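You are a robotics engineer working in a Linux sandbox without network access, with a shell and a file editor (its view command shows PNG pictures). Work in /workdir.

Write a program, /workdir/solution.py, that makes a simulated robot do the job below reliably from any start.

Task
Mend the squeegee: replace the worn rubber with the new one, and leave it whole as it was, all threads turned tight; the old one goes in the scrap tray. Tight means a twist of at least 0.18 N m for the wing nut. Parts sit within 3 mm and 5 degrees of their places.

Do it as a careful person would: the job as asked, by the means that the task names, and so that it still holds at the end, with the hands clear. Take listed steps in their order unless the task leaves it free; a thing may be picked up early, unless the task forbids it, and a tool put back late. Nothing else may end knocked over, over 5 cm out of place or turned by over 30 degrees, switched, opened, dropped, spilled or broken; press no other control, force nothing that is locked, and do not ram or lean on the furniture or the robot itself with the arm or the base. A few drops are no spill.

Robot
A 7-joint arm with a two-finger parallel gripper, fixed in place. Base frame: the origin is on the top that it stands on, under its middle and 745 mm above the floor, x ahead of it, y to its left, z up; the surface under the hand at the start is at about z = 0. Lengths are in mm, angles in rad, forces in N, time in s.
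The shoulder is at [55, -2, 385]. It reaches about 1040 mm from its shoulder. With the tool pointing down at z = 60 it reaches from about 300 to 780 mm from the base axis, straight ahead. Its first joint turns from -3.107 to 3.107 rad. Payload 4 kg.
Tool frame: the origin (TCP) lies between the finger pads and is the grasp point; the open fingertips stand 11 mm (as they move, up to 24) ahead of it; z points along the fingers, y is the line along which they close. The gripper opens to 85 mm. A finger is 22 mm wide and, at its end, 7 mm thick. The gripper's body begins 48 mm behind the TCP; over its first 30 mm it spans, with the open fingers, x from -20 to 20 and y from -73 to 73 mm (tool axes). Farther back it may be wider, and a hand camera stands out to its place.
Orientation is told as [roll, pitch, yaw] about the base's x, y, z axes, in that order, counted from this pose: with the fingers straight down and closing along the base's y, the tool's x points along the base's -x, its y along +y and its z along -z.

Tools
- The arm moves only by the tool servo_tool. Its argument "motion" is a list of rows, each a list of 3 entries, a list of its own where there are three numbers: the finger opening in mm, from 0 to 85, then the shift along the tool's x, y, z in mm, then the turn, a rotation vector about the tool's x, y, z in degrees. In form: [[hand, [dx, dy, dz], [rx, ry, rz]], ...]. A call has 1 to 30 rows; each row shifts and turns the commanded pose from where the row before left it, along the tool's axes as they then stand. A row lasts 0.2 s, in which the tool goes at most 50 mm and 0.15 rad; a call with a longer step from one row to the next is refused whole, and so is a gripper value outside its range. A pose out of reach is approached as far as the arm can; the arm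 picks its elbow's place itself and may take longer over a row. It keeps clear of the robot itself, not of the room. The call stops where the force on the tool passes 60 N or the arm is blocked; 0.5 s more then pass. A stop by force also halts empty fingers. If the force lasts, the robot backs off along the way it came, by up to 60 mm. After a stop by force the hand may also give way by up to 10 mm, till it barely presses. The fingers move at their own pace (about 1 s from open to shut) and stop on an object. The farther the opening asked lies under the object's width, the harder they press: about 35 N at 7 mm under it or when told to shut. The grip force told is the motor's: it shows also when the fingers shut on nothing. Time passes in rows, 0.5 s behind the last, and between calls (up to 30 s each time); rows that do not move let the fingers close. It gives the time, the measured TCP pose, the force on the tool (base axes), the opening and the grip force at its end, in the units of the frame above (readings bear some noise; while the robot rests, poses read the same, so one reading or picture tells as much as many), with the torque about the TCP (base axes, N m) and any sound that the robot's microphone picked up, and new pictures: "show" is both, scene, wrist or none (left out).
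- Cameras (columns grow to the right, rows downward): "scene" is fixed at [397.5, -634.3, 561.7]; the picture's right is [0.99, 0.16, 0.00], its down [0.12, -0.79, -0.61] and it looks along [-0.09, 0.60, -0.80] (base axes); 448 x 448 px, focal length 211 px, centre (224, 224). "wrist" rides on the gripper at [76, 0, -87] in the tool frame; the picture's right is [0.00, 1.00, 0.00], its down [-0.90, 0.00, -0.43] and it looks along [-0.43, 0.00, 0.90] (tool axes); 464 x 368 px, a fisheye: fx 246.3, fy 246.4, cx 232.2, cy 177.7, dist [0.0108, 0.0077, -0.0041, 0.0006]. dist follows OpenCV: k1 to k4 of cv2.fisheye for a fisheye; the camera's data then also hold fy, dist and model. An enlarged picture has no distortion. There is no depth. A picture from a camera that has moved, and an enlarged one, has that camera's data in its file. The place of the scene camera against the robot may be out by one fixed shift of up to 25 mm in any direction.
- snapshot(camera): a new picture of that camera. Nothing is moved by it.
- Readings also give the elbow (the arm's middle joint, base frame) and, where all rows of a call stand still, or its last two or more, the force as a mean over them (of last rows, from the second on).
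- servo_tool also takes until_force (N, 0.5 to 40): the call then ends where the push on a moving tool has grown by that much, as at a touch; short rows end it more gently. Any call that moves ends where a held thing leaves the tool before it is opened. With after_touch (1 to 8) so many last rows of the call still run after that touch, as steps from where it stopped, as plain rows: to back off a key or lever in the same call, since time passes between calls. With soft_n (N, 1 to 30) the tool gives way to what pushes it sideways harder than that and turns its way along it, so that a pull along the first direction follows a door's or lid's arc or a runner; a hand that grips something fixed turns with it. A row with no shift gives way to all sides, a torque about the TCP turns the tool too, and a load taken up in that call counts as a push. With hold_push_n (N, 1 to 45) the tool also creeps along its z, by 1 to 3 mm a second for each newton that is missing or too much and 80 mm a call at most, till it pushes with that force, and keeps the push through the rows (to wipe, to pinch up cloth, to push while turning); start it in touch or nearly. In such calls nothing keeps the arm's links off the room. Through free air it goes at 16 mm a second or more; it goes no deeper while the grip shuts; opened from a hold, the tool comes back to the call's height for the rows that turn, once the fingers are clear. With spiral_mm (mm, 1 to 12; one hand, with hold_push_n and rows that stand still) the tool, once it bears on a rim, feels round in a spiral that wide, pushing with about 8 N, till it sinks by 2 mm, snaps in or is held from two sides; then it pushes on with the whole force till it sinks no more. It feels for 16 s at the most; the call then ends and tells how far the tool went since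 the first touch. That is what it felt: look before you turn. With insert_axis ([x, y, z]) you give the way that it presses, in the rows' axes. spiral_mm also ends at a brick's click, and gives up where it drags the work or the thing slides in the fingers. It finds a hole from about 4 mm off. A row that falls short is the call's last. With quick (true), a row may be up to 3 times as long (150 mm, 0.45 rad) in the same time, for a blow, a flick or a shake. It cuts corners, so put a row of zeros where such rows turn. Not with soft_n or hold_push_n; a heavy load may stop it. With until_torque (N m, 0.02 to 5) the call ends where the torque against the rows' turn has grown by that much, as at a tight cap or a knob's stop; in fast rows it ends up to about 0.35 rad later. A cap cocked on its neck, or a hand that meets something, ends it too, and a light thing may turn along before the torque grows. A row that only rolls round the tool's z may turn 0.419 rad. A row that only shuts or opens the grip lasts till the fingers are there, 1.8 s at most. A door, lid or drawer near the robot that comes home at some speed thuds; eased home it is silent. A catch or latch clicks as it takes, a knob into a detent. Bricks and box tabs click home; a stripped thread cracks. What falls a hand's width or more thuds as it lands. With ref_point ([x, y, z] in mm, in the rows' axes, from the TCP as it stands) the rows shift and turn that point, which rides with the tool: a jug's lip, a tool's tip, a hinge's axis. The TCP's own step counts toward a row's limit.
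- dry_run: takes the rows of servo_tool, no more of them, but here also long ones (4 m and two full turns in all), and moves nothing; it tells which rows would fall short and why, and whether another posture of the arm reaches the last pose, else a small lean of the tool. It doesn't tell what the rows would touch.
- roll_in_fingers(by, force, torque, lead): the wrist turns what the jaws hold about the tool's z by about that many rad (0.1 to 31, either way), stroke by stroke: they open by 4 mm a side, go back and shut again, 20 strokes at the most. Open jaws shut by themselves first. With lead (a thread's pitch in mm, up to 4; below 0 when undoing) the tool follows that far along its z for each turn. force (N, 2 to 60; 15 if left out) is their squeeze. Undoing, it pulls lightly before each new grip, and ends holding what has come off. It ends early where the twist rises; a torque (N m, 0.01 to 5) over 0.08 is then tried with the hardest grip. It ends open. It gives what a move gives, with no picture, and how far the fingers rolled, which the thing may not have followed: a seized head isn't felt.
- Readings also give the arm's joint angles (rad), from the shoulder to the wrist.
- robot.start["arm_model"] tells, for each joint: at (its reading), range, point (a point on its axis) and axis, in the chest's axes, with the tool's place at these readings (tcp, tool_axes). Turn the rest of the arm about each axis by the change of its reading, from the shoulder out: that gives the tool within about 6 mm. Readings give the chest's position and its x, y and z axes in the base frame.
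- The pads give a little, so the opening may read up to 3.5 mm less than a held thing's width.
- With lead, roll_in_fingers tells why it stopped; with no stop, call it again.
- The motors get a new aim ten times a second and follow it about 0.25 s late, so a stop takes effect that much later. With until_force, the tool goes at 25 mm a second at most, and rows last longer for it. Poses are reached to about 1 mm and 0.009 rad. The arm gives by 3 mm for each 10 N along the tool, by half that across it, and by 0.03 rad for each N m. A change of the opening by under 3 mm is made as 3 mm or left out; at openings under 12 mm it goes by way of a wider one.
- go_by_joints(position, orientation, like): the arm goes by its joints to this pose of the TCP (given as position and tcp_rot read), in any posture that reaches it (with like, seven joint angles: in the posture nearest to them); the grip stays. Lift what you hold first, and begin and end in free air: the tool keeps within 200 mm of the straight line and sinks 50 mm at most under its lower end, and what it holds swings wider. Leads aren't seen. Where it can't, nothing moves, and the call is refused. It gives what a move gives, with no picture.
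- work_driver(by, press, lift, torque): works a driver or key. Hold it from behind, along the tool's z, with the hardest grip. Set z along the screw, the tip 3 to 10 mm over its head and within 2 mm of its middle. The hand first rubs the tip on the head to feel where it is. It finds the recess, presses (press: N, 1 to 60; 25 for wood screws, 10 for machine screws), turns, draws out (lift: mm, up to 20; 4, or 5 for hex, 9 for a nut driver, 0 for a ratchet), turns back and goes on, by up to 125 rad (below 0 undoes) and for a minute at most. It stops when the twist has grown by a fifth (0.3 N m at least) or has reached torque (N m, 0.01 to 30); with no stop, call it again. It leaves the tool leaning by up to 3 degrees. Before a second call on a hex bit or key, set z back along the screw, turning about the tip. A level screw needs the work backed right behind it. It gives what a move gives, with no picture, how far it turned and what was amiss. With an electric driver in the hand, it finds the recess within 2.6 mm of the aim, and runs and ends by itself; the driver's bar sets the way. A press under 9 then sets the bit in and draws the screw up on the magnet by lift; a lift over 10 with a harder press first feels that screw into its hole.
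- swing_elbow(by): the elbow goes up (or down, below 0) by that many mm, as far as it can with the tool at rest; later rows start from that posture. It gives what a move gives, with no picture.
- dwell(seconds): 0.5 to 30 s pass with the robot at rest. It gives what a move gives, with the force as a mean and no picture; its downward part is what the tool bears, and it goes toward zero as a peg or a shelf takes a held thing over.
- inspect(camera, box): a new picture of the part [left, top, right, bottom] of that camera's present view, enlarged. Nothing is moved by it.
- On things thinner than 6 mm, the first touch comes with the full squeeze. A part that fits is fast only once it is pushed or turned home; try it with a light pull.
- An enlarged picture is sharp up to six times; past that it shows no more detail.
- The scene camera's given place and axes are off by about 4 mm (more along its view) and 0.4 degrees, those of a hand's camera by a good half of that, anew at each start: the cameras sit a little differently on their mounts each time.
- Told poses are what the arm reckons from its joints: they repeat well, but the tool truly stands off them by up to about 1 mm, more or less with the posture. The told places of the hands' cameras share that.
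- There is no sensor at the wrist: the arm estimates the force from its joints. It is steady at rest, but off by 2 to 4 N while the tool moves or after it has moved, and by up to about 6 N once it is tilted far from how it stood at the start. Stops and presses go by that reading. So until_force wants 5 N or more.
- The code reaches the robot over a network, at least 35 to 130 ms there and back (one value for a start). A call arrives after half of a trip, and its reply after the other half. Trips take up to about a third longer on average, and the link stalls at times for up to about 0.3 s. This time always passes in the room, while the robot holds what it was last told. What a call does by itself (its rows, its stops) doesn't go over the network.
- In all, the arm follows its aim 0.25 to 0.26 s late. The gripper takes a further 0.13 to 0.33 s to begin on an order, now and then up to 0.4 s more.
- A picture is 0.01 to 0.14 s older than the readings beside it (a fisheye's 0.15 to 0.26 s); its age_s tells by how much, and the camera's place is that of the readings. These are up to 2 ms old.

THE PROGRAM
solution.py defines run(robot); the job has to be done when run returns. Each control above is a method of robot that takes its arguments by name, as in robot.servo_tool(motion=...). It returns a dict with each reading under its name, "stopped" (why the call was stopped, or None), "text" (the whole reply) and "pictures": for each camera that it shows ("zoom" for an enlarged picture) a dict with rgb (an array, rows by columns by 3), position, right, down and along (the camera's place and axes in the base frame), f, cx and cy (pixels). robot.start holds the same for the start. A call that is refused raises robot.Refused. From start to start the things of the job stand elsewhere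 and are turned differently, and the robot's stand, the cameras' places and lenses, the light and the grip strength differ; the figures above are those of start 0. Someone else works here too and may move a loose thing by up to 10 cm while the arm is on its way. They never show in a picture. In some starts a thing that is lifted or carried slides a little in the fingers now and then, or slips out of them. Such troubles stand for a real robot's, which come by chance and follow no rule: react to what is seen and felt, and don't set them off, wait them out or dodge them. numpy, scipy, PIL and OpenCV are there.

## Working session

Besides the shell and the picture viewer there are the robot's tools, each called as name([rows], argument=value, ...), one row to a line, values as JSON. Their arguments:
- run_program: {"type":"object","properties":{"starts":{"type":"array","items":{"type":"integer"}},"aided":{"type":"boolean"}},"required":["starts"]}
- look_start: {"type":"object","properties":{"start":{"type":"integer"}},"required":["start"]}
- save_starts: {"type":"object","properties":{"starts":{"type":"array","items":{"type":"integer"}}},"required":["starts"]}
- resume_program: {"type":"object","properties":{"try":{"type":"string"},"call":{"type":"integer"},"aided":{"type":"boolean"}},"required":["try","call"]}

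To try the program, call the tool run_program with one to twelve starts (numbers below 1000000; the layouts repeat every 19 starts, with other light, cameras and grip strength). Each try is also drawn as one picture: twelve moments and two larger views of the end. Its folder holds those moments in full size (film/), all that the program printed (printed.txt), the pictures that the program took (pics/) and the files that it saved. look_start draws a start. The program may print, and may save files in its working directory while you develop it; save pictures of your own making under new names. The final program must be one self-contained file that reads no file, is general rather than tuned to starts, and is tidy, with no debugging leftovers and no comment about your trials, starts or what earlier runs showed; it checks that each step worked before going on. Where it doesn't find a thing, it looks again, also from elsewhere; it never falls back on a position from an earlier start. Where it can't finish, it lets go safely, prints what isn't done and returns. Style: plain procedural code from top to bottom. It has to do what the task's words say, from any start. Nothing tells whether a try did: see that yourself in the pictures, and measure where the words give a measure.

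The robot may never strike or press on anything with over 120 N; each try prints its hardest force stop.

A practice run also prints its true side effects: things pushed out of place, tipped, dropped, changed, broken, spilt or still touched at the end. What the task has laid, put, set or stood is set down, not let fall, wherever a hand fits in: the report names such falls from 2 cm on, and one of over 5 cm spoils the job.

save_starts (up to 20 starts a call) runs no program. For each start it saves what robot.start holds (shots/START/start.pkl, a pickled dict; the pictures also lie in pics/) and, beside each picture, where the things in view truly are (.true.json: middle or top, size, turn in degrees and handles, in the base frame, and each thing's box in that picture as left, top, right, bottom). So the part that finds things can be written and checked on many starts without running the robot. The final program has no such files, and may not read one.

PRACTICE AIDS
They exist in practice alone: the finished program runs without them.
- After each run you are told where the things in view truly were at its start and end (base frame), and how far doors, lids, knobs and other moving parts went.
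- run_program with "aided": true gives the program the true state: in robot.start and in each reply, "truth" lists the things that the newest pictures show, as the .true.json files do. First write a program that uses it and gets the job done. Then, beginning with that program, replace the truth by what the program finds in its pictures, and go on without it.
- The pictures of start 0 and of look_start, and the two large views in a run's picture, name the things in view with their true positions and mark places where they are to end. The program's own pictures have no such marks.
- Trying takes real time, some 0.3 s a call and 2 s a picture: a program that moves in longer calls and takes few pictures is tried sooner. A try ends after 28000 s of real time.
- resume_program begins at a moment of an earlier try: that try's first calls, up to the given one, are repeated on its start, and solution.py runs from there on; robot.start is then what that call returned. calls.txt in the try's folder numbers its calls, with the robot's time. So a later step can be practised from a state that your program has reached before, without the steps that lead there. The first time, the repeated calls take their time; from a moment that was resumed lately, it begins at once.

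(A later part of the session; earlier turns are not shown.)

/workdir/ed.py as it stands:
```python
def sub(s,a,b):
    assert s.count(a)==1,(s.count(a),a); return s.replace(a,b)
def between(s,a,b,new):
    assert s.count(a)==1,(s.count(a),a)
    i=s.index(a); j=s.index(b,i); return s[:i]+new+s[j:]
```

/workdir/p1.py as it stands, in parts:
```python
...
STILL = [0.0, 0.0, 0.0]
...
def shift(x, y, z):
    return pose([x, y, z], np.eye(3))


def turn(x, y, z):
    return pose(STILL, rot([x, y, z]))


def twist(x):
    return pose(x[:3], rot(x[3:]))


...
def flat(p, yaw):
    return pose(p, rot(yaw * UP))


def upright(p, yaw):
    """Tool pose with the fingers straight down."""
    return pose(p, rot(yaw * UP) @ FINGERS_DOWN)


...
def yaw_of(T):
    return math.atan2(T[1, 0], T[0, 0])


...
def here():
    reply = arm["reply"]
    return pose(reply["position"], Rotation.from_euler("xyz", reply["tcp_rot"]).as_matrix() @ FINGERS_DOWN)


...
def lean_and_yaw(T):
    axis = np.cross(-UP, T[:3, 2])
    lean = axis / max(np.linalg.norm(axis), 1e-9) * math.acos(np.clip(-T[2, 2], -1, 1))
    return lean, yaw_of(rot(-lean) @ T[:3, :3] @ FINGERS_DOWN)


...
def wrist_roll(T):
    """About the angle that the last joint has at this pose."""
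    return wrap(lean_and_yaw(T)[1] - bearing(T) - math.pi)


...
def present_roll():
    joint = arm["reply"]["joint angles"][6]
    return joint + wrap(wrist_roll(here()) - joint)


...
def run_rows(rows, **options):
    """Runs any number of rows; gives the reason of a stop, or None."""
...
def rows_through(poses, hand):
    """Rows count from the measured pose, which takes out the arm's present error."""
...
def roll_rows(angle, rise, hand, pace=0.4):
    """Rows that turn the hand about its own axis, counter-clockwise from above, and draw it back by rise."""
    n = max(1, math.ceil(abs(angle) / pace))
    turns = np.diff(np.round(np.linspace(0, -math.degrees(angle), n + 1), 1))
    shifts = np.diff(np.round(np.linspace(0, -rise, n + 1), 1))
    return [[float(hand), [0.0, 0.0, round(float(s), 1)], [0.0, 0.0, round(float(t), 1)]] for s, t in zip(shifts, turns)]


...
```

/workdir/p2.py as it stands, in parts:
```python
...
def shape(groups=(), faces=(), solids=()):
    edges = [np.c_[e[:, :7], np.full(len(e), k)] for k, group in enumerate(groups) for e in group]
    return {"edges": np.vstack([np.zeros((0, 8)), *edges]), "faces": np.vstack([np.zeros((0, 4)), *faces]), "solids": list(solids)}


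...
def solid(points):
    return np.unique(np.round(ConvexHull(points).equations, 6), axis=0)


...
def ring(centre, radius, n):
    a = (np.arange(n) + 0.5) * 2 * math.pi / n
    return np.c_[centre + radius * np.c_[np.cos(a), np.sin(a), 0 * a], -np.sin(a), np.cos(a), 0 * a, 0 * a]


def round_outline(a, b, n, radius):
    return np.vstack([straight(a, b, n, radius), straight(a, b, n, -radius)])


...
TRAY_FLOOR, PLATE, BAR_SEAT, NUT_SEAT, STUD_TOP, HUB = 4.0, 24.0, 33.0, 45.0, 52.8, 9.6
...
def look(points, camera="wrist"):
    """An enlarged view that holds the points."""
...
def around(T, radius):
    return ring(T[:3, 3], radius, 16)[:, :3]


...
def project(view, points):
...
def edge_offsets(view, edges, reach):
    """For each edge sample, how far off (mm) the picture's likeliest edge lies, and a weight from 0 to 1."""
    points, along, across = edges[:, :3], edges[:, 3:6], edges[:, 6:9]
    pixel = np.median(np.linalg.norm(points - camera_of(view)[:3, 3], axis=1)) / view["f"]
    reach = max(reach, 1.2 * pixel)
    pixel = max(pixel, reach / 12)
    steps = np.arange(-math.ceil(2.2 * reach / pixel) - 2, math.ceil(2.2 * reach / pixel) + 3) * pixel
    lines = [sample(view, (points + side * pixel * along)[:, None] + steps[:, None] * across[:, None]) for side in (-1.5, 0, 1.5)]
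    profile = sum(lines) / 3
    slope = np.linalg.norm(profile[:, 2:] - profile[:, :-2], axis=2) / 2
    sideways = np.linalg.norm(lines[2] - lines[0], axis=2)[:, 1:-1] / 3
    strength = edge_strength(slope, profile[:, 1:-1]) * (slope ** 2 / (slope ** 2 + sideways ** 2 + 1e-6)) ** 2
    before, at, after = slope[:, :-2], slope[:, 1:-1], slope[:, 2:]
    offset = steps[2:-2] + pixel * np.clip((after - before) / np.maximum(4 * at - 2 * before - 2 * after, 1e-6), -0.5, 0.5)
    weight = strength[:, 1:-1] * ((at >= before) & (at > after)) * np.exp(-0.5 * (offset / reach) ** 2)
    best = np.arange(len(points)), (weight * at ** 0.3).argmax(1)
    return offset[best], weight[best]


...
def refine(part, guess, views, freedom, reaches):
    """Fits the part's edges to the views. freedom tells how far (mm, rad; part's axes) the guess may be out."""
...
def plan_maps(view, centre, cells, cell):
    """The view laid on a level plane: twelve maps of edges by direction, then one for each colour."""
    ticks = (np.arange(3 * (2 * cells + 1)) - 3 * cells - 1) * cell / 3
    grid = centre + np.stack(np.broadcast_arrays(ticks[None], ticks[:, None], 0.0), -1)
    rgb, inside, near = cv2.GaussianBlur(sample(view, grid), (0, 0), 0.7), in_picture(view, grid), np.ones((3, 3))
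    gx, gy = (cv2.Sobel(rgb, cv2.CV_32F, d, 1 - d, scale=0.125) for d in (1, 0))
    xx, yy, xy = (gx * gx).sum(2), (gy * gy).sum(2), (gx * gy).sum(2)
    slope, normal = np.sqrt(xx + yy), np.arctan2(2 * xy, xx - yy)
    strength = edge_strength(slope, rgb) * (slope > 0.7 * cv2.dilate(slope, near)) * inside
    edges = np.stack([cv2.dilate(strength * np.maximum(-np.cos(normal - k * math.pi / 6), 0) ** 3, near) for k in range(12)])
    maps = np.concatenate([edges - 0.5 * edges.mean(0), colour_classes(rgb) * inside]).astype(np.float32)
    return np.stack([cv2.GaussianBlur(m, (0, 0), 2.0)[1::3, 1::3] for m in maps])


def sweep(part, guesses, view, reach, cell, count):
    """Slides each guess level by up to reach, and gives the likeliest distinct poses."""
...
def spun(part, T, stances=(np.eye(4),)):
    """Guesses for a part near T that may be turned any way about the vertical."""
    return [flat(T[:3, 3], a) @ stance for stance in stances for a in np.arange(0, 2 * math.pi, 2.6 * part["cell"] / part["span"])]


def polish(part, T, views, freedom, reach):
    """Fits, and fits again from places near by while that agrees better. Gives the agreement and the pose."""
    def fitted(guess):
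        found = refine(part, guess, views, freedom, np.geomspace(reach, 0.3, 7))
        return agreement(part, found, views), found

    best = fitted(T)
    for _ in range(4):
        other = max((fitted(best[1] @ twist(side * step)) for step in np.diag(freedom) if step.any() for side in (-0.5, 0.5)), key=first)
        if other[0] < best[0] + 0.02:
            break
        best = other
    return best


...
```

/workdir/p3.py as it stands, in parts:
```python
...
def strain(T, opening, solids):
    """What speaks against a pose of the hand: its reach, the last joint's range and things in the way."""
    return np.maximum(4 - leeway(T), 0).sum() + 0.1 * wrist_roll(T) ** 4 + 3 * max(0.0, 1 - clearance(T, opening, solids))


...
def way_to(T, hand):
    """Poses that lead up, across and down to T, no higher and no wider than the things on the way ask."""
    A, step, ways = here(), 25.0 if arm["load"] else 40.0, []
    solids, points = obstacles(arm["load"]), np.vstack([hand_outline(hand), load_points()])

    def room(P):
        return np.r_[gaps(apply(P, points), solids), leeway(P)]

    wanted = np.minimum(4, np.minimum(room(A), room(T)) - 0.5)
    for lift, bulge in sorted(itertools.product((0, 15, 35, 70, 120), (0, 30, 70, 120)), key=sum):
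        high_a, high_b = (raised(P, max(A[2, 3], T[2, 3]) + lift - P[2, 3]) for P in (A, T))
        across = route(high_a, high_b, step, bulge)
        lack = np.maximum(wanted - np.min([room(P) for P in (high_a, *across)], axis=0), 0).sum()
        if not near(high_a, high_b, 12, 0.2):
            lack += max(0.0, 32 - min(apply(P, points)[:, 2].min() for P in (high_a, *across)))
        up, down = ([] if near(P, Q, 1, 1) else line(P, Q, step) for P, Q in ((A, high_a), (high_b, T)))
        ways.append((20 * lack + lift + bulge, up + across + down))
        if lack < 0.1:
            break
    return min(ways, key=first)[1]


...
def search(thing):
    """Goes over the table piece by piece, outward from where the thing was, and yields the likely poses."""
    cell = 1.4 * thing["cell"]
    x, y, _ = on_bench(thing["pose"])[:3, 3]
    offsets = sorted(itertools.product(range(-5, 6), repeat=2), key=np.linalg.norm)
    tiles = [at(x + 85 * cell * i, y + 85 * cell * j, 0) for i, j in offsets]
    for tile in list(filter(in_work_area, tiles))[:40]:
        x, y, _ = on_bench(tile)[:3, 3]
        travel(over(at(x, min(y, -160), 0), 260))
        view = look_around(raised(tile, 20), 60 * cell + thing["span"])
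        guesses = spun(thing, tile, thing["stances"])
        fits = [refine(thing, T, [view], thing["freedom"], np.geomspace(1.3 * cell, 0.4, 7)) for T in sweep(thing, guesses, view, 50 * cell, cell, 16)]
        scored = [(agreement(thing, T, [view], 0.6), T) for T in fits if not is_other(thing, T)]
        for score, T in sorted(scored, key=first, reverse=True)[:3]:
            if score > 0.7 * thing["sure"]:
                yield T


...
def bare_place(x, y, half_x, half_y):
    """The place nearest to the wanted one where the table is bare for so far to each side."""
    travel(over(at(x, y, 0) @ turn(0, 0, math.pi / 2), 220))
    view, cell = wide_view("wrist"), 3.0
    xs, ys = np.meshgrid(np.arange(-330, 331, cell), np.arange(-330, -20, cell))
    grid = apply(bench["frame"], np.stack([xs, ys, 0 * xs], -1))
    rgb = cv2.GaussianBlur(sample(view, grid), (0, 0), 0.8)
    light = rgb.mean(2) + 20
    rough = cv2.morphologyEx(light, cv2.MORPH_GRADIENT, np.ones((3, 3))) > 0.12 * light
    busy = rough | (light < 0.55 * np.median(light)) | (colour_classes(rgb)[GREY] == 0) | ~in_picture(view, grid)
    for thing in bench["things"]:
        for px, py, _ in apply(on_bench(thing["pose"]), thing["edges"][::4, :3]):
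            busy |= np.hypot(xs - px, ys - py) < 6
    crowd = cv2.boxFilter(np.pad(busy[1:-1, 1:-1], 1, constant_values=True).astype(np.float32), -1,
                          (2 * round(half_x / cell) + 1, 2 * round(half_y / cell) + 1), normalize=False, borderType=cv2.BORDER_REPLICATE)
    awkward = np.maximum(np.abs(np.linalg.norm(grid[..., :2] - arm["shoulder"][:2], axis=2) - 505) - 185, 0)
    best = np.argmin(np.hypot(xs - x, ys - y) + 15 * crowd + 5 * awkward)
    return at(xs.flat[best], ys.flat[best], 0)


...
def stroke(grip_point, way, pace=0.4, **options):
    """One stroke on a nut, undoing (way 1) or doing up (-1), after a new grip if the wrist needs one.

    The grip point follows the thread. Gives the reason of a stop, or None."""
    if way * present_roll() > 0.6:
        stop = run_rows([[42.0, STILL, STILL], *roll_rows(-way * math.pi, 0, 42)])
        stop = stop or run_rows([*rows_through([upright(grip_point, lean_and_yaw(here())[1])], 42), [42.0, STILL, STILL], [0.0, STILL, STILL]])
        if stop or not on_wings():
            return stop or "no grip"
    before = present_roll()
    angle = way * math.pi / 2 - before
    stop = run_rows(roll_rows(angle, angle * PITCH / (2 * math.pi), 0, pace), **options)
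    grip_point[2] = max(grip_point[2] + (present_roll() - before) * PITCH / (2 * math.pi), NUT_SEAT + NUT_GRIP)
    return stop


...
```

```bash
cd /workdir && python3 - <<'E'
from ed import *
import re
s=open('p2.py').read()
s=sub(s,"before, at, after = slope","before, peak, after = slope")
s=sub(s,"np.maximum(4 * at - 2 * before","np.maximum(4 * peak - 2 * before")
s=sub(s,"((at >= before) & (at > after))","((peak >= before) & (peak > after))")
s=sub(s,"(weight * at ** 0.3)","(weight * peak ** 0.3)")
s=sub(s,"rgb, inside, near = cv2","rgb, inside, kernel = cv2")
s=sub(s,"cv2.dilate(slope, near)","cv2.dilate(slope, kernel)")
s=sub(s,"** 3, near) for","** 3, kernel) for")
open('p2.py','w').write(s)
s=open('p3.py').read()
s=sub(s,"for lift, bulge in sorted","for rise, bulge in sorted")
s=sub(s,"max(A[2, 3], T[2, 3]) + lift - P","max(A[2, 3], T[2, 3]) + rise - P")
s=sub(s,"20 * lack + lift + bulge","20 * lack + rise + bulge")
open('p3.py','w').write(s)
E
cat p1.py p2.py p3.py | awk 'length>136 {print NR": "$0}'
```

```text
248:     stances = [shift(0, 0, z) for z in (0, 20, 42)] + [shift(0, 0, z) @ T @ shift(0, -np.mean(ys), 0) for T in leans for z in (14, 30, 46)]
258:     return shape([[ring([0, 0, HUB], 3.2, 24), ring(STILL, 3.2, 24)], [top, foot, round_outline(STILL, [0, 0, HUB], 4, np.linspace(6.7, 5.6, 4))]],
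269:     stances = [shift(0, 0, level + z) @ turn(a, b, 0) for level in (0, 28, 47) for z, a, b in leans] + [shift(0, 0, 17) @ turn(0, 1.62, 0)]
311:     link = [(8, gap + 4, tip - 12), (8, gap + 13, tip - 18), (16, gap + 4, tip - 45), (16, gap + 18, tip - 40), (20, 10, -60), (20, 50 + 0.27 * opening, -55)]
381:     mask = cv2.fillConvexPoly(np.zeros(view["rgb"].shape[:2], np.uint8), cv2.convexHull(np.clip(project(view, points), -9999, 9999).astype(np.int32)), 1)
569:         other = max((fitted(best[1] @ twist(side * step)) for step in np.diag(freedom) if step.any() for side in (-0.5, 0.5)), key=first)
632:     """How far the arm is from what it can't do: reach farther, fold closer as the hand rises, meet its stand, or pass over its shoulder."""
725:             fits = [best_fit(WHOLE, spun(WHOLE, spot, [shift(0, -50, 0)]), look(around(spot, 200), camera), 90, 3.0, [8, 8, 12, 0, 0, 0.06])
819:     resting = polish(thing, flat([*T[:2, 3], level], yaw_of(T)), views, np.multiply(thing["freedom"], [1, 1, 0, 0, 0, 1]), thing["cell"])
838:         fits = [refine(thing, T, [view], thing["freedom"], np.geomspace(1.3 * cell, 0.4, 7)) for T in sweep(thing, guesses, view, 50 * cell, cell, 16)]
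890:                           (2 * round(half_x / cell) + 1, 2 * round(half_y / cell) + 1), normalize=False, borderType=cv2.BORDER_REPLICATE)
1030:     for x, y, a in ((0, 0, 0), (1, 0, 0), (-1, 0, 0), (0, 1, 0), (0, -1, 0), (0, 0, 1), (0, 0, -1), (1, 1, 0), (-1, -1, 0), (1, -1, 0), (-1, 1, 0)):
1096:         stop = stop or run_rows([*rows_through([upright(grip_point, lean_and_yaw(here())[1])], 42), [42.0, STILL, STILL], [0.0, STILL, STILL]])
1153:     for quarter, angle, roll, aside, height in itertools.product(range(4), np.arange(32) * 0.1, (0, -0.18, 0.18), (0, -4, 4, -7, 7), (12, 14.5)):
1200:         options.append((strain(T, nut["gripped"] + 12, solids) + 3 * lean * abs(wrist_roll(T)) + abs(wrist_roll(T) - present_roll()), T))
```

```bash
cd /workdir && python3 - <<'E'
from ed import *
s=open('p2.py').read()
s=sub(s,"""    stances = [shift(0, 0, z) for z in (0, 20, 42)] + [shift(0, 0, z) @ T @ shift(0, -np.mean(ys), 0) for T in leans for z in (14, 30, 46)]
""","""    stances = [shift(0, 0, z) for z in (0, 20, 42)]
    stances += [shift(0, 0, z) @ T @ shift(0, -np.mean(ys), 0) for T in leans for z in (14, 30, 46)]
""")
s=sub(s,"""    return shape([[ring([0, 0, HUB], 3.2, 24), ring(STILL, 3.2, 24)], [top, foot, round_outline(STILL, [0, 0, HUB], 4, np.linspace(6.7, 5.6, 4))]],
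                 [], [solid(np.vstack([top, foot])[:, :3])])
""","""    bore = [ring([0, 0, HUB], 3.2, 24), ring(STILL, 3.2, 24)]
    flanks = round_outline(STILL, [0, 0, HUB], 4, np.linspace(6.7, 5.6, 4))
    return shape([bore, [top, foot, flanks]], [], [solid(np.vstack([top, foot])[:, :3])])
""")
s=sub(s,""" for z, a, b in leans] + [shift(0, 0, 17) @ turn(0, 1.62, 0)]
""",""" for z, a, b in leans]
    stances.append(shift(0, 0, 17) @ turn(0, 1.62, 0))
""")
s=sub(s,"""(16, gap + 18, tip - 40), (20, 10, -60),""","""(16, gap + 18, tip - 40),
            (20, 10, -60),""")
s=sub(s,"""    mask = cv2.fillConvexPoly(np.zeros(view["rgb"].shape[:2], np.uint8), cv2.convexHull(np.clip(project(view, points), -9999, 9999).astype(np.int32)), 1)
""","""    hull = cv2.convexHull(np.clip(project(view, points), -9999, 9999).astype(np.int32))
    mask = cv2.fillConvexPoly(np.zeros(view["rgb"].shape[:2], np.uint8), hull, 1)
""")
s=sub(s,"""    best = fitted(T)
    for _ in range(4):
        other = max((fitted(best[1] @ twist(side * step)) for step in np.diag(freedom) if step.any() for side in (-0.5, 0.5)), key=first)
""","""    best, nudges = fitted(T), [twist(side * step) for step in np.diag(freedom) if step.any() for side in (-0.5, 0.5)]
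    for _ in range(4):
        other = max((fitted(best[1] @ nudge) for nudge in nudges), key=first)
""")
open('p2.py','w').write(s)
s=open('p3.py').read()
s=sub(s,"reach farther, fold closer as the hand rises, meet its stand, or pass over its shoulder.","reach farther, fold closer, meet its stand, or pass over its shoulder.")
s=sub(s,"""look(around(spot, 200), camera), 90, 3.0, [8, 8, 12, 0, 0, 0.06])
                    for spot in spots]""","""look(around(spot, 200), camera),
                             90, 3.0, [8, 8, 12, 0, 0, 0.06]) for spot in spots]""")
s=sub(s,"""    resting = polish(thing, flat([*T[:2, 3], level], yaw_of(T)), views, np.multiply(thing["freedom"], [1, 1, 0, 0, 0, 1]), thing["cell"])
""","""    freedom = np.multiply(thing["freedom"], [1, 1, 0, 0, 0, 1])
    resting = polish(thing, flat([*T[:2, 3], level], yaw_of(T)), views, freedom, thing["cell"])
""")
s=sub(s,"""        guesses = spun(thing, tile, thing["stances"])
        fits = [refine(thing, T, [view], thing["freedom"], np.geomspace(1.3 * cell, 0.4, 7)) for T in sweep(thing, guesses, view, 50 * cell, cell, 16)]
""","""        guesses = sweep(thing, spun(thing, tile, thing["stances"]), view, 50 * cell, cell, 16)
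        fits = [refine(thing, T, [view], thing["freedom"], np.geomspace(1.3 * cell, 0.4, 7)) for T in guesses]
""")
s=sub(s,"""    crowd = cv2.boxFilter(np.pad(busy[1:-1, 1:-1], 1, constant_values=True).astype(np.float32), -1,
                          (2 * round(half_x / cell) + 1, 2 * round(half_y / cell) + 1), normalize=False, borderType=cv2.BORDER_REPLICATE)
""","""    busy = np.pad(busy[1:-1, 1:-1], 1, constant_values=True).astype(np.float32)
    window = (2 * round(half_x / cell) + 1, 2 * round(half_y / cell) + 1)
    crowd = cv2.boxFilter(busy, -1, window, normalize=False, borderType=cv2.BORDER_REPLICATE)
""")
s=sub(s,"""(0, 0, 1), (0, 0, -1), (1, 1, 0),""","""(0, 0, 1), (0, 0, -1),
                    (1, 1, 0),""")
s=sub(s,"""        stop = run_rows([[42.0, STILL, STILL], *roll_rows(-way * math.pi, 0, 42)])
        stop = stop or run_rows([*rows_through([upright(grip_point, lean_and_yaw(here())[1])], 42), [42.0, STILL, STILL], [0.0, STILL, STILL]])
""","""        stop = run_rows([[42.0, STILL, STILL], *roll_rows(-way * math.pi, 0, 42)])
        centring = rows_through([upright(grip_point, lean_and_yaw(here())[1])], 42)
        stop = stop or run_rows([*centring, [42.0, STILL, STILL], [0.0, STILL, STILL]])
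""")
s=sub(s,"""    for quarter, angle, roll, aside, height in itertools.product(range(4), np.arange(32) * 0.1, (0, -0.18, 0.18), (0, -4, 4, -7, 7), (12, 14.5)):
""","""    choices = itertools.product(range(4), np.arange(32) * 0.1, (0, -0.18, 0.18), (0, -4, 4, -7, 7), (12, 14.5))
    for quarter, angle, roll, aside, height in choices:
""")
s=sub(s,"""        options.append((strain(T, nut["gripped"] + 12, solids) + 3 * lean * abs(wrist_roll(T)) + abs(wrist_roll(T) - present_roll()), T))
""","""        roll = wrist_roll(T)
        options.append((strain(T, nut["gripped"] + 12, solids) + 3 * lean * abs(roll) + abs(roll - present_roll()), T))
""")
open('p3.py','w').write(s)
E
cat p1.py p2.py p3.py > solution.py && python3 -m py_compile solution.py && python3 -c "import solution" && cp solution.py old/final_v22.py && awk 'length>136' solution.py | wc -l; ls trial.py
```

```text
0
ls: cannot access 'trial.py': No such file or directory
```

run_program(starts=[760,761,762,763,764,765,766,767,768,769,770,771])

```text
start 760: the program ran to its end; ended at 1281 s after 670 calls; force stops 0; side effects: none; picture: runs/022_start760/film.png
truly, at the start (base frame, mm): new rubber middle [48.0, -285.0, 14.0], turned -118.0 degrees; clamp bar middle [360.0, -235.0, 39.0], turned 0.0 degrees; wing nut middle [285.0, -235.0, 54.0], turned 0.0 degrees; wing nut middle [360.0, -235.0, 54.0], turned 0.0 degrees; wing nut middle [435.0, -235.0, 54.0], turned 0.0 degrees; worn rubber middle [360.0, -246.0, 29.0], turned 0.0 degrees; scrap top [680.0, -235.0, 4.0], turned 0.0 degrees; squeegee handle middle [360.0, -200.0, 34.0], turned 0.0 degrees; wooden rest middle [-1.0, -192.0, 8.0], turned 7.0 degrees
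truly, at the end (base frame, mm): new rubber middle [360.0, -246.0, 28.0], turned 0.0 degrees; clamp bar middle [361.0, -235.0, 39.0], turned 0.0 degrees; wing nut middle [285.0, -235.0, 54.0], turned 48.0 degrees; wing nut middle [360.0, -235.0, 54.0], turned 63.0 degrees; wing nut middle [435.0, -236.0, 54.0], turned 67.0 degrees; worn rubber middle [681.0, -233.0, 9.0], turned 1.0 degrees; scrap top [680.0, -234.0, 4.0], turned 0.0 degrees; squeegee handle middle [360.0, -200.0, 34.0], turned 0.0 degrees; leaflet middle [380.0, 82.0, 133.0], turned 8.0 degrees; scrap tray middle [680.0, -234.0, 13.0], turned 0.0 degrees; wooden rest middle [0.0, -192.0, 8.0], turned 7.0 degrees
The squeegee is mended.

start 761: the program ran to its end; ended at 1295 s after 670 calls; force stops 0; side effects: none; picture: runs/022_start761/film.png
truly, at the start (base frame, mm): new rubber middle [179.0, 306.0, 21.0], turned 1.0 degrees; clamp bar middle [460.0, 215.0, 39.0], turned 0.0 degrees; wing nut middle [385.0, 215.0, 54.0], turned 0.0 degrees; wing nut middle [460.0, 215.0, 54.0], turned 0.0 degrees; wing nut middle [535.0, 215.0, 54.0], turned 0.0 degrees; worn rubber middle [460.0, 204.0, 29.0], turned 0.0 degrees; scrap top [780.0, 215.0, 4.0], turned 0.0 degrees; squeegee handle middle [460.0, 250.0, 34.0], turned 0.0 degrees; leaflet middle [543.0, 459.0, 133.0], turned -2.0 degrees; wooden rest middle [179.0, 306.0, 8.0], turned 1.0 degrees; scrap tray middle [780.0, 215.0, 13.0], turned 0.0 degrees
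truly, at the end (base frame, mm): new rubber middle [459.0, 205.0, 28.0], turned 0.0 degrees; clamp bar middle [459.0, 216.0, 39.0], turned 0.0 degrees; wing nut middle [384.0, 216.0, 54.0], turned 149.0 degrees; wing nut middle [459.0, 215.0, 54.0], turned 128.0 degrees; wing nut middle [534.0, 215.0, 54.0], turned -36.0 degrees; worn rubber middle [779.0, 218.0, 9.0], turned 0.0 degrees; scrap top [779.0, 217.0, 4.0], turned -1.0 degrees; squeegee handle middle [459.0, 251.0, 34.0], turned 0.0 degrees; leaflet middle [543.0, 459.0, 133.0], turned -2.0 degrees; wooden rest middle [179.0, 306.0, 8.0], turned 1.0 degrees; scrap tray middle [779.0, 217.0, 13.0], turned -1.0 degrees
The squeegee is mended.

start 762: the program ran to its end; ended at 1338 s after 692 calls; force stops 0; side effects: none; picture: runs/022_start762/film.png
truly, at the start (base frame, mm): new rubber middle [200.0, 301.0, 14.0], turned 91.0 degrees; clamp bar middle [360.0, 215.0, 39.0], turned 0.0 degrees; wing nut middle [285.0, 215.0, 54.0], turned 0.0 degrees; wing nut middle [360.0, 215.0, 54.0], turned 0.0 degrees; wing nut middle [435.0, 215.0, 54.0], turned 0.0 degrees; worn rubber middle [360.0, 204.0, 29.0], turned 0.0 degrees; scrap top [680.0, 215.0, 4.0], turned 0.0 degrees; leaflet middle [481.0, 485.0, 133.0], turned 6.0 degrees; squeegee handle middle [360.0, 250.0, 34.0], turned 0.0 degrees
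truly, at the end (base frame, mm): new rubber middle [359.0, 204.0, 28.0], turned 0.0 degrees; clamp bar middle [359.0, 216.0, 39.0], turned 0.0 degrees; wing nut middle [284.0, 216.0, 54.0], turned 146.0 degrees; wing nut middle [359.0, 215.0, 54.0], turned 142.0 degrees; wing nut middle [434.0, 215.0, 54.0], turned 131.0 degrees; worn rubber middle [682.0, 218.0, 9.0], turned 1.0 degrees; scrap top [681.0, 215.0, 4.0], turned 0.0 degrees; squeegee handle middle [359.0, 251.0, 34.0], turned 0.0 degrees; leaflet middle [481.0, 485.0, 133.0], turned 6.0 degrees; scrap tray middle [681.0, 215.0, 13.0], turned 0.0 degrees; wooden rest middle [40.0, 194.0, 8.0], turned 0.0 degrees
The squeegee is mended.

start 763: the program ran to its end; ended at 1378 s after 734 calls; force stops 0; side effects: none; picture: runs/022_start763/film.png
truly, at the start (base frame, mm): new rubber middle [318.0, -381.0, 5.0], turned -173.0 degrees; clamp bar middle [460.0, -135.0, 39.0], turned 0.0 degrees; wing nut middle [385.0, -135.0, 54.0], turned 0.0 degrees; wing nut middle [460.0, -135.0, 54.0], turned 0.0 degrees; worn rubber middle [460.0, -146.0, 29.0], turned 0.0 degrees; scrap top [780.0, -135.0, 4.0], turned 0.0 degrees; wooden rest middle [306.0, -265.0, 8.0], turned -31.0 degrees
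truly, at the end (base frame, mm): new rubber middle [459.0, -145.0, 28.0], turned 0.0 degrees; clamp bar middle [459.0, -134.0, 39.0], turned 0.0 degrees; wing nut middle [384.0, -134.0, 54.0], turned 81.0 degrees; wing nut middle [459.0, -135.0, 54.0], turned 79.0 degrees; wing nut middle [534.0, -135.0, 54.0], turned 87.0 degrees; worn rubber middle [781.0, -134.0, 9.0], turned 0.0 degrees; scrap top [781.0, -135.0, 4.0], turned 0.0 degrees; squeegee handle middle [459.0, -99.0, 34.0], turned 0.0 degrees; wooden rest middle [306.0, -265.0, 8.0], turned -31.0 degrees; leaflet middle [379.0, 186.0, 133.0], turned -3.0 degrees; scrap tray middle [781.0, -135.0, 13.0], turned 0.0 degrees
The squeegee is mended.

start 764: the program ran to its end; ended at 1386 s after 710 calls; force stops 0; side effects: none; picture: runs/022_start764/film.png
truly, at the start (base frame, mm): new rubber middle [215.0, 236.0, 14.0], turned 80.0 degrees; clamp bar middle [460.0, 215.0, 39.0], turned 0.0 degrees; wing nut middle [385.0, 215.0, 54.0], turned 0.0 degrees; wing nut middle [460.0, 215.0, 54.0], turned 0.0 degrees; wing nut middle [535.0, 215.0, 54.0], turned 0.0 degrees; worn rubber middle [460.0, 204.0, 29.0], turned 0.0 degrees; scrap top [780.0, 215.0, 4.0], turned 0.0 degrees; squeegee handle middle [460.0, 250.0, 34.0], turned 0.0 degrees
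truly, at the end (base frame, mm): new rubber middle [460.0, 204.0, 28.0], turned 0.0 degrees; clamp bar middle [459.0, 214.0, 39.0], turned 0.0 degrees; wing nut middle [385.0, 215.0, 54.0], turned 128.0 degrees; wing nut middle [460.0, 215.0, 54.0], turned 125.0 degrees; wing nut middle [535.0, 214.0, 54.0], turned 121.0 degrees; worn rubber middle [781.0, 218.0, 9.0], turned 0.0 degrees; scrap top [780.0, 215.0, 4.0], turned 0.0 degrees; squeegee handle middle [460.0, 250.0, 34.0], turned 0.0 degrees; leaflet middle [451.0, 559.0, 133.0], turned 2.0 degrees; scrap tray middle [780.0, 215.0, 13.0], turned 0.0 degrees; wooden rest middle [90.0, 182.0, 8.0], turned -6.0 degrees
The squeegee is mended.

start 765: the program ran to its end; ended at 1362 s after 709 calls; force stops 0; side effects: none; picture: runs/022_start765/film.png
truly, at the start (base frame, mm): new rubber middle [294.0, 277.0, 14.0], turned -81.0 degrees; clamp bar middle [460.0, 215.0, 39.0], turned 0.0 degrees; wing nut middle [385.0, 215.0, 54.0], turned 0.0 degrees; wing nut middle [460.0, 215.0, 54.0], turned 0.0 degrees; wing nut middle [535.0, 215.0, 54.0], turned 0.0 degrees; worn rubber middle [460.0, 204.0, 29.0], turned 0.0 degrees; scrap top [780.0, 215.0, 4.0], turned 0.0 degrees; squeegee handle middle [460.0, 250.0, 34.0], turned 0.0 degrees; scrap tray middle [780.0, 215.0, 13.0], turned 0.0 degrees
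truly, at the end (base frame, mm): new rubber middle [459.0, 204.0, 28.0], turned 0.0 degrees; clamp bar middle [460.0, 215.0, 39.0], turned 0.0 degrees; wing nut middle [384.0, 215.0, 54.0], turned 136.0 degrees; wing nut middle [459.0, 215.0, 54.0], turned 131.0 degrees; wing nut middle [534.0, 214.0, 54.0], turned 121.0 degrees; worn rubber middle [782.0, 218.0, 9.0], turned 0.0 degrees; scrap top [781.0, 215.0, 4.0], turned 0.0 degrees; squeegee handle middle [459.0, 250.0, 34.0], turned 0.0 degrees; leaflet middle [546.0, 528.0, 133.0], turned 5.0 degrees; scrap tray middle [781.0, 215.0, 13.0], turned 0.0 degrees; wooden rest middle [140.0, 194.0, 8.0], turned 0.0 degrees
The squeegee is mended.

start 766: the program ran to its end; ended at 1370 s after 679 calls; force stops 0; side effects: none; picture: runs/022_start766/film.png
truly, at the start (base frame, mm): new rubber middle [105.0, 243.0, 21.0], turned 4.0 degrees; clamp bar middle [460.0, 215.0, 39.0], turned 0.0 degrees; wing nut middle [385.0, 215.0, 54.0], turned 0.0 degrees; wing nut middle [460.0, 215.0, 54.0], turned 0.0 degrees; worn rubber middle [460.0, 204.0, 29.0], turned 0.0 degrees; scrap top [780.0, 215.0, 4.0], turned 0.0 degrees; leaflet middle [417.0, 443.0, 133.0], turned 7.0 degrees; squeegee handle middle [460.0, 250.0, 34.0], turned 0.0 degrees; wooden rest middle [105.0, 243.0, 8.0], turned 4.0 degrees
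truly, at the end (base frame, mm): new rubber middle [460.0, 204.0, 28.0], turned 0.0 degrees; clamp bar middle [460.0, 215.0, 39.0], turned 0.0 degrees; wing nut middle [384.0, 215.0, 54.0], turned 143.0 degrees; wing nut middle [459.0, 215.0, 54.0], turned 131.0 degrees; wing nut middle [534.0, 214.0, 54.0], turned 112.0 degrees; worn rubber middle [780.0, 218.0, 9.0], turned 0.0 degrees; scrap top [780.0, 215.0, 4.0], turned 0.0 degrees; squeegee handle middle [459.0, 250.0, 34.0], turned 0.0 degrees; leaflet middle [417.0, 443.0, 133.0], turned 7.0 degrees; scrap tray middle [780.0, 215.0, 13.0], turned 0.0 degrees; wooden rest middle [105.0, 243.0, 8.0], turned 4.0 degrees
The squeegee is mended.

start 767: the program ran to its end; ended at 1372 s after 679 calls; force stops 0; side effects: none; picture: runs/022_start767/film.png
truly, at the start (base frame, mm): new rubber middle [243.0, -351.0, 5.0], turned 165.0 degrees; clamp bar middle [460.0, -235.0, 39.0], turned 0.0 degrees; wing nut middle [385.0, -235.0, 54.0], turned 0.0 degrees; wing nut middle [460.0, -235.0, 54.0], turned 0.0 degrees; wing nut middle [535.0, -235.0, 54.0], turned 0.0 degrees; worn rubber middle [460.0, -246.0, 29.0], turned 0.0 degrees; scrap top [780.0, -235.0, 4.0], turned 0.0 degrees; leaflet middle [454.0, 69.0, 133.0], turned -13.0 degrees; squeegee handle middle [460.0, -200.0, 34.0], turned 0.0 degrees
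truly, at the end (base frame, mm): new rubber middle [458.0, -246.0, 28.0], turned 0.0 degrees; clamp bar middle [458.0, -235.0, 39.0], turned 0.0 degrees; wing nut middle [384.0, -235.0, 54.0], turned 63.0 degrees; wing nut middle [459.0, -235.0, 54.0], turned 68.0 degrees; wing nut middle [534.0, -236.0, 54.0], turned 66.0 degrees; worn rubber middle [780.0, -233.0, 9.0], turned 0.0 degrees; scrap top [780.0, -235.0, 4.0], turned 0.0 degrees; squeegee handle middle [460.0, -200.0, 34.0], turned 0.0 degrees; leaflet middle [454.0, 69.0, 133.0], turned -13.0 degrees; wooden rest middle [140.0, -256.0, 8.0], turned 0.0 degrees; scrap tray middle [780.0, -235.0, 13.0], turned 0.0 degrees
The squeegee is mended.

start 768: the program ran to its end; ended at 1412 s after 744 calls; force stops 0; side effects: none; picture: runs/022_start768/film.png
truly, at the start (base frame, mm): new rubber middle [828.0, 259.0, 21.0], turned -160.0 degrees; clamp bar middle [490.0, 235.0, 39.0], turned 180.0 degrees; worn rubber middle [490.0, 246.0, 29.0], turned 180.0 degrees; scrap top [170.0, 235.0, 4.0], turned 180.0 degrees; scrap tray middle [170.0, 235.0, 13.0], turned 180.0 degrees
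truly, at the end (base frame, mm): new rubber middle [491.0, 246.0, 28.0], turned 180.0 degrees; clamp bar middle [491.0, 235.0, 39.0], turned 180.0 degrees; wing nut middle [566.0, 234.0, 54.0], turned 125.0 degrees; wing nut middle [491.0, 235.0, 54.0], turned -50.0 degrees; wing nut middle [416.0, 235.0, 54.0], turned -40.0 degrees; worn rubber middle [168.0, 232.0, 9.0], turned -180.0 degrees; scrap top [170.0, 235.0, 4.0], turned 180.0 degrees; squeegee handle middle [491.0, 199.0, 34.0], turned 180.0 degrees; leaflet middle [538.0, -99.0, 133.0], turned -176.0 degrees; scrap tray middle [170.0, 235.0, 13.0], turned 180.0 degrees; wooden rest middle [828.0, 258.0, 8.0], turned -160.0 degrees
The squeegee is mended.

start 769: the program ran to its end; ended at 1294 s after 674 calls; force stops 0; side effects: none; picture: runs/022_start769/film.png
truly, at the start (base frame, mm): new rubber middle [187.0, -309.0, 21.0], turned -10.0 degrees; clamp bar middle [410.0, -185.0, 39.0], turned 0.0 degrees; wing nut middle [335.0, -185.0, 54.0], turned 0.0 degrees; wing nut middle [410.0, -185.0, 54.0], turned 0.0 degrees; wing nut middle [485.0, -185.0, 54.0], turned 0.0 degrees; worn rubber middle [410.0, -196.0, 29.0], turned 0.0 degrees; scrap top [730.0, -185.0, 4.0], turned 0.0 degrees; squeegee handle middle [410.0, -150.0, 34.0], turned 0.0 degrees; scrap tray middle [730.0, -185.0, 13.0], turned 0.0 degrees; leaflet middle [447.0, 101.0, 133.0], turned 4.0 degrees; wooden rest middle [187.0, -309.0, 8.0], turned -10.0 degrees
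truly, at the end (base frame, mm): new rubber middle [411.0, -195.0, 28.0], turned 0.0 degrees; clamp bar middle [410.0, -184.0, 39.0], turned 0.0 degrees; wing nut middle [335.0, -184.0, 54.0], turned 73.0 degrees; wing nut middle [410.0, -185.0, 54.0], turned 72.0 degrees; wing nut middle [485.0, -185.0, 54.0], turned 84.0 degrees; worn rubber middle [732.0, -183.0, 9.0], turned 0.0 degrees; scrap top [730.0, -185.0, 4.0], turned 0.0 degrees; squeegee handle middle [410.0, -149.0, 34.0], turned 0.0 degrees; leaflet middle [447.0, 101.0, 133.0], turned 4.0 degrees; wooden rest middle [187.0, -308.0, 8.0], turned -10.0 degrees; scrap tray middle [730.0, -185.0, 13.0], turned 0.0 degrees
The squeegee is mended.

start 770: the program ran to its end; ended at 1413 s after 706 calls; force stops 0; side effects: none; picture: runs/022_start770/film.png
truly, at the start (base frame, mm): new rubber middle [152.0, 268.0, 16.0], turned 163.0 degrees; clamp bar middle [460.0, 215.0, 39.0], turned 0.0 degrees; wing nut middle [385.0, 215.0, 54.0], turned 0.0 degrees; wing nut middle [460.0, 215.0, 54.0], turned 0.0 degrees; worn rubber middle [460.0, 204.0, 29.0], turned 0.0 degrees; scrap top [780.0, 215.0, 4.0], turned 0.0 degrees; leaflet middle [562.0, 505.0, 133.0], turned 4.0 degrees; squeegee handle middle [460.0, 250.0, 34.0], turned 0.0 degrees; wooden rest middle [132.0, 319.0, 8.0], turned -20.0 degrees
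truly, at the end (base frame, mm): new rubber middle [459.0, 205.0, 28.0], turned 0.0 degrees; clamp bar middle [459.0, 215.0, 39.0], turned 0.0 degrees; wing nut middle [385.0, 215.0, 54.0], turned 145.0 degrees; wing nut middle [460.0, 215.0, 54.0], turned 131.0 degrees; wing nut middle [535.0, 214.0, 54.0], turned 134.0 degrees; worn rubber middle [780.0, 219.0, 9.0], turned 1.0 degrees; scrap top [781.0, 215.0, 4.0], turned 0.0 degrees; squeegee handle middle [460.0, 250.0, 34.0], turned 0.0 degrees; leaflet middle [562.0, 505.0, 133.0], turned 4.0 degrees; scrap tray middle [781.0, 215.0, 13.0], turned 0.0 degrees; wooden rest middle [132.0, 319.0, 8.0], turned -20.0 degrees
The squeegee is mended.

start 771: the program ran to its end; ended at 1264 s after 667 calls; force stops 0; side effects: none; picture: runs/022_start771/film.png
truly, at the start (base frame, mm): new rubber middle [386.0, 207.0, 5.0], turned 76.0 degrees; clamp bar middle [285.0, 360.0, 39.0], turned 90.0 degrees; wing nut middle [285.0, 285.0, 54.0], turned 90.0 degrees; wing nut middle [285.0, 360.0, 54.0], turned 90.0 degrees; wing nut middle [285.0, 435.0, 54.0], turned 90.0 degrees; worn rubber middle [296.0, 360.0, 29.0], turned 90.0 degrees; scrap top [285.0, 680.0, 4.0], turned 90.0 degrees; squeegee handle middle [249.0, 360.0, 34.0], turned 90.0 degrees; leaflet middle [-7.0, 455.0, 133.0], turned 70.0 degrees
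truly, at the end (base frame, mm): new rubber middle [295.0, 359.0, 28.0], turned 89.0 degrees; clamp bar middle [284.0, 360.0, 39.0], turned 90.0 degrees; wing nut middle [284.0, 285.0, 54.0], turned 154.0 degrees; wing nut middle [285.0, 360.0, 54.0], turned 160.0 degrees; wing nut middle [285.0, 435.0, 54.0], turned 163.0 degrees; worn rubber middle [283.0, 682.0, 9.0], turned 90.0 degrees; scrap top [285.0, 681.0, 4.0], turned 90.0 degrees; squeegee handle middle [249.0, 360.0, 34.0], turned 90.0 degrees; leaflet middle [-7.0, 455.0, 133.0], turned 70.0 degrees; wooden rest middle [314.0, 52.0, 8.0], turned 98.0 degrees; scrap tray middle [285.0, 681.0, 13.0], turned 90.0 degrees
The squeegee is mended.
```

View /workdir/runs/022_start763/film.png

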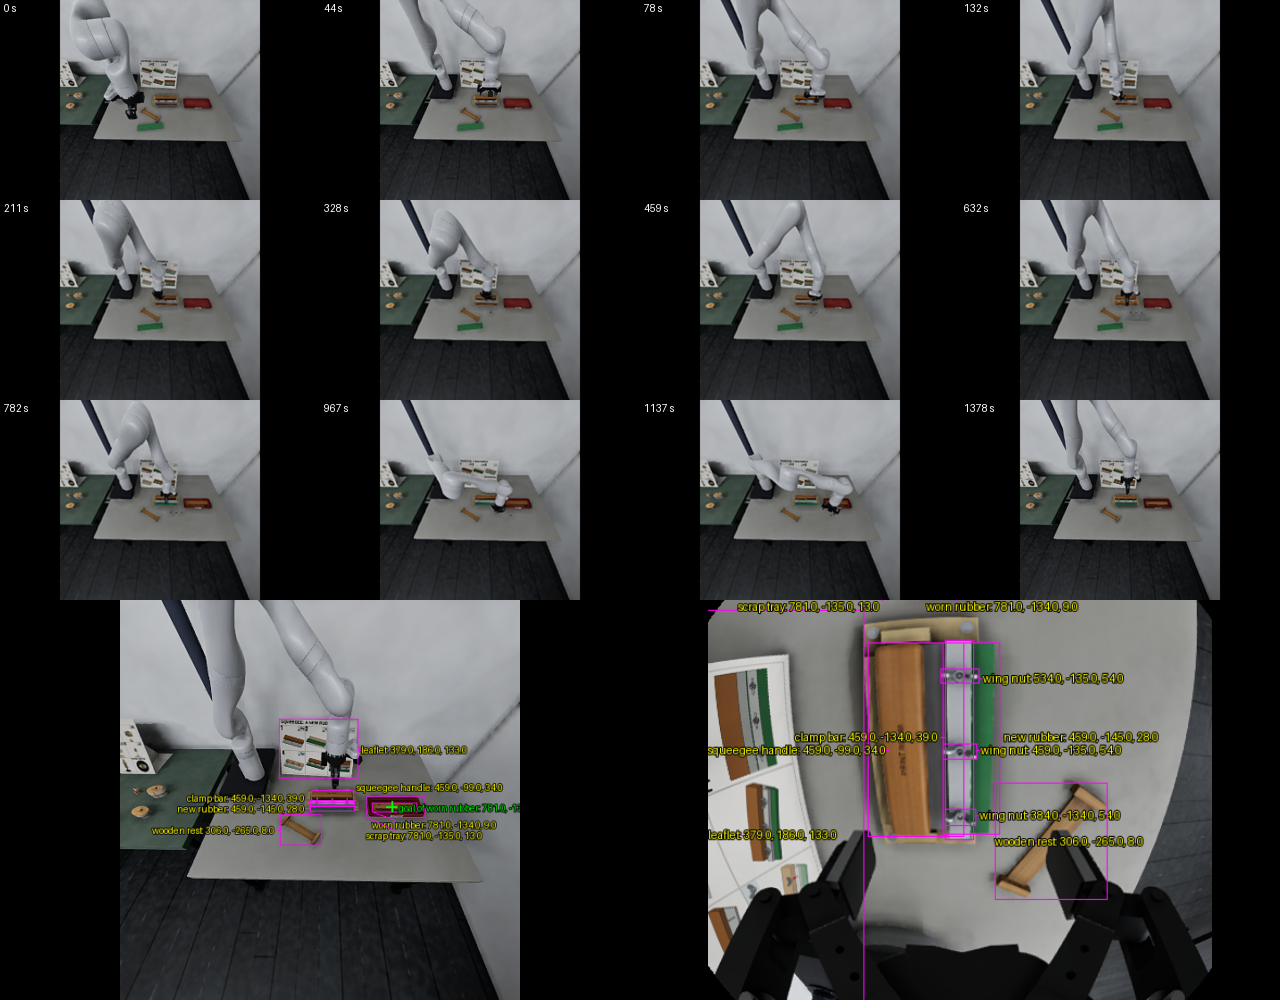

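```bash
cd /workdir; ls runs/022_start763; head -c 1200 runs/022_start763/calls.txt; echo ...; tail -n 32 runs/022_start763/calls.txt | cut -c1-220
```

```text
calls.txt
film
film.png
pics
printed.txt
solution.py
1 1.3 s servo_tool
2 2.4 s dwell
3 2.5 s snapshot
4 3.6 s dwell
5 3.7 s inspect
6 5.3 s dwell
7 5.4 s inspect
8 7.2 s dwell
9 7.3 s inspect
10 11.1 s servo_tool
11 12.2 s dwell
12 12.3 s inspect
13 16.1 s servo_tool
14 17.1 s dwell
15 17.2 s inspect
16 21.3 s servo_tool
17 22.4 s dwell
18 22.4 s inspect
19 26.7 s servo_tool
20 27.8 s dwell
21 27.9 s inspect
22 32.0 s servo_tool
23 33.1 s dwell
24 33.2 s inspect
25 41.0 s servo_tool
26 41.8 s servo_tool
27 42.8 s dwell
28 42.9 s snapshot
29 44.0 s dwell
30 44.1 s snapshot
31 48.5 s servo_tool
32 49.6 s dwell
33 49.7 s inspect
34 50.9 s servo_tool
35 52.0 s dwell
36 52.1 s inspect
37 56.7 s servo_tool
38 57.8 s dwell
39 57.9 s snapshot
40 59.0 s dwell
41 59.0 s snapshot
42 63.1 s servo_tool
43 64.2 s dwell
44 64.3 s inspect
45 65.3 s servo_tool
46 66.4 s dwell
47 66.5 s inspect
48 70.0 s servo_tool
49 71.1 s dwell
50 71.2 s inspect
51 72.2 s servo_tool
52 73.3 s dwell
53 73.4 s inspect
54 78.2 s servo_tool
55 79.2 s dwell
56 79.3 s snapshot
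57 83.0 s servo_tool
58 84.1 s dwell
59 84.2 s inspect
60 85.2 s servo_tool
61 86.3 s dwell
62 86.4 s inspect
63 87.5 s dry_run
64 89.0 s servo_tool
65 90.5 s servo_tool
66 92.8 s servo_tool
67 94...
703 1322.6 s servo_tool
704 1324.7 s servo_tool
705 1333.2 s servo_tool
706 1334.0 s servo_tool
707 1334.8 s servo_tool
708 1335.6 s servo_tool
709 1336.3 s servo_tool
710 1338.0 s servo_tool
711 1339.3 s servo_tool
712 1343.3 s servo_tool
713 1345.4 s servo_tool
714 1351.4 s servo_tool
715 1352.2 s servo_tool
716 1353.4 s servo_tool
717 1354.8 s servo_tool
718 1355.5 s servo_tool
719 1356.7 s servo_tool
720 1358.1 s servo_tool
721 1359.3 s servo_tool
722 1361.0 s servo_tool
723 1362.1 s dwell
724 1362.2 s inspect
725 1363.2 s servo_tool
726 1364.3 s dwell
727 1364.4 s inspect
728 1368.6 s servo_tool
729 1369.7 s dwell
730 1369.8 s inspect
731 1375.2 s servo_tool
732 1376.3 s dwell
733 1376.4 s inspect
734 1378.1 s servo_tool
```

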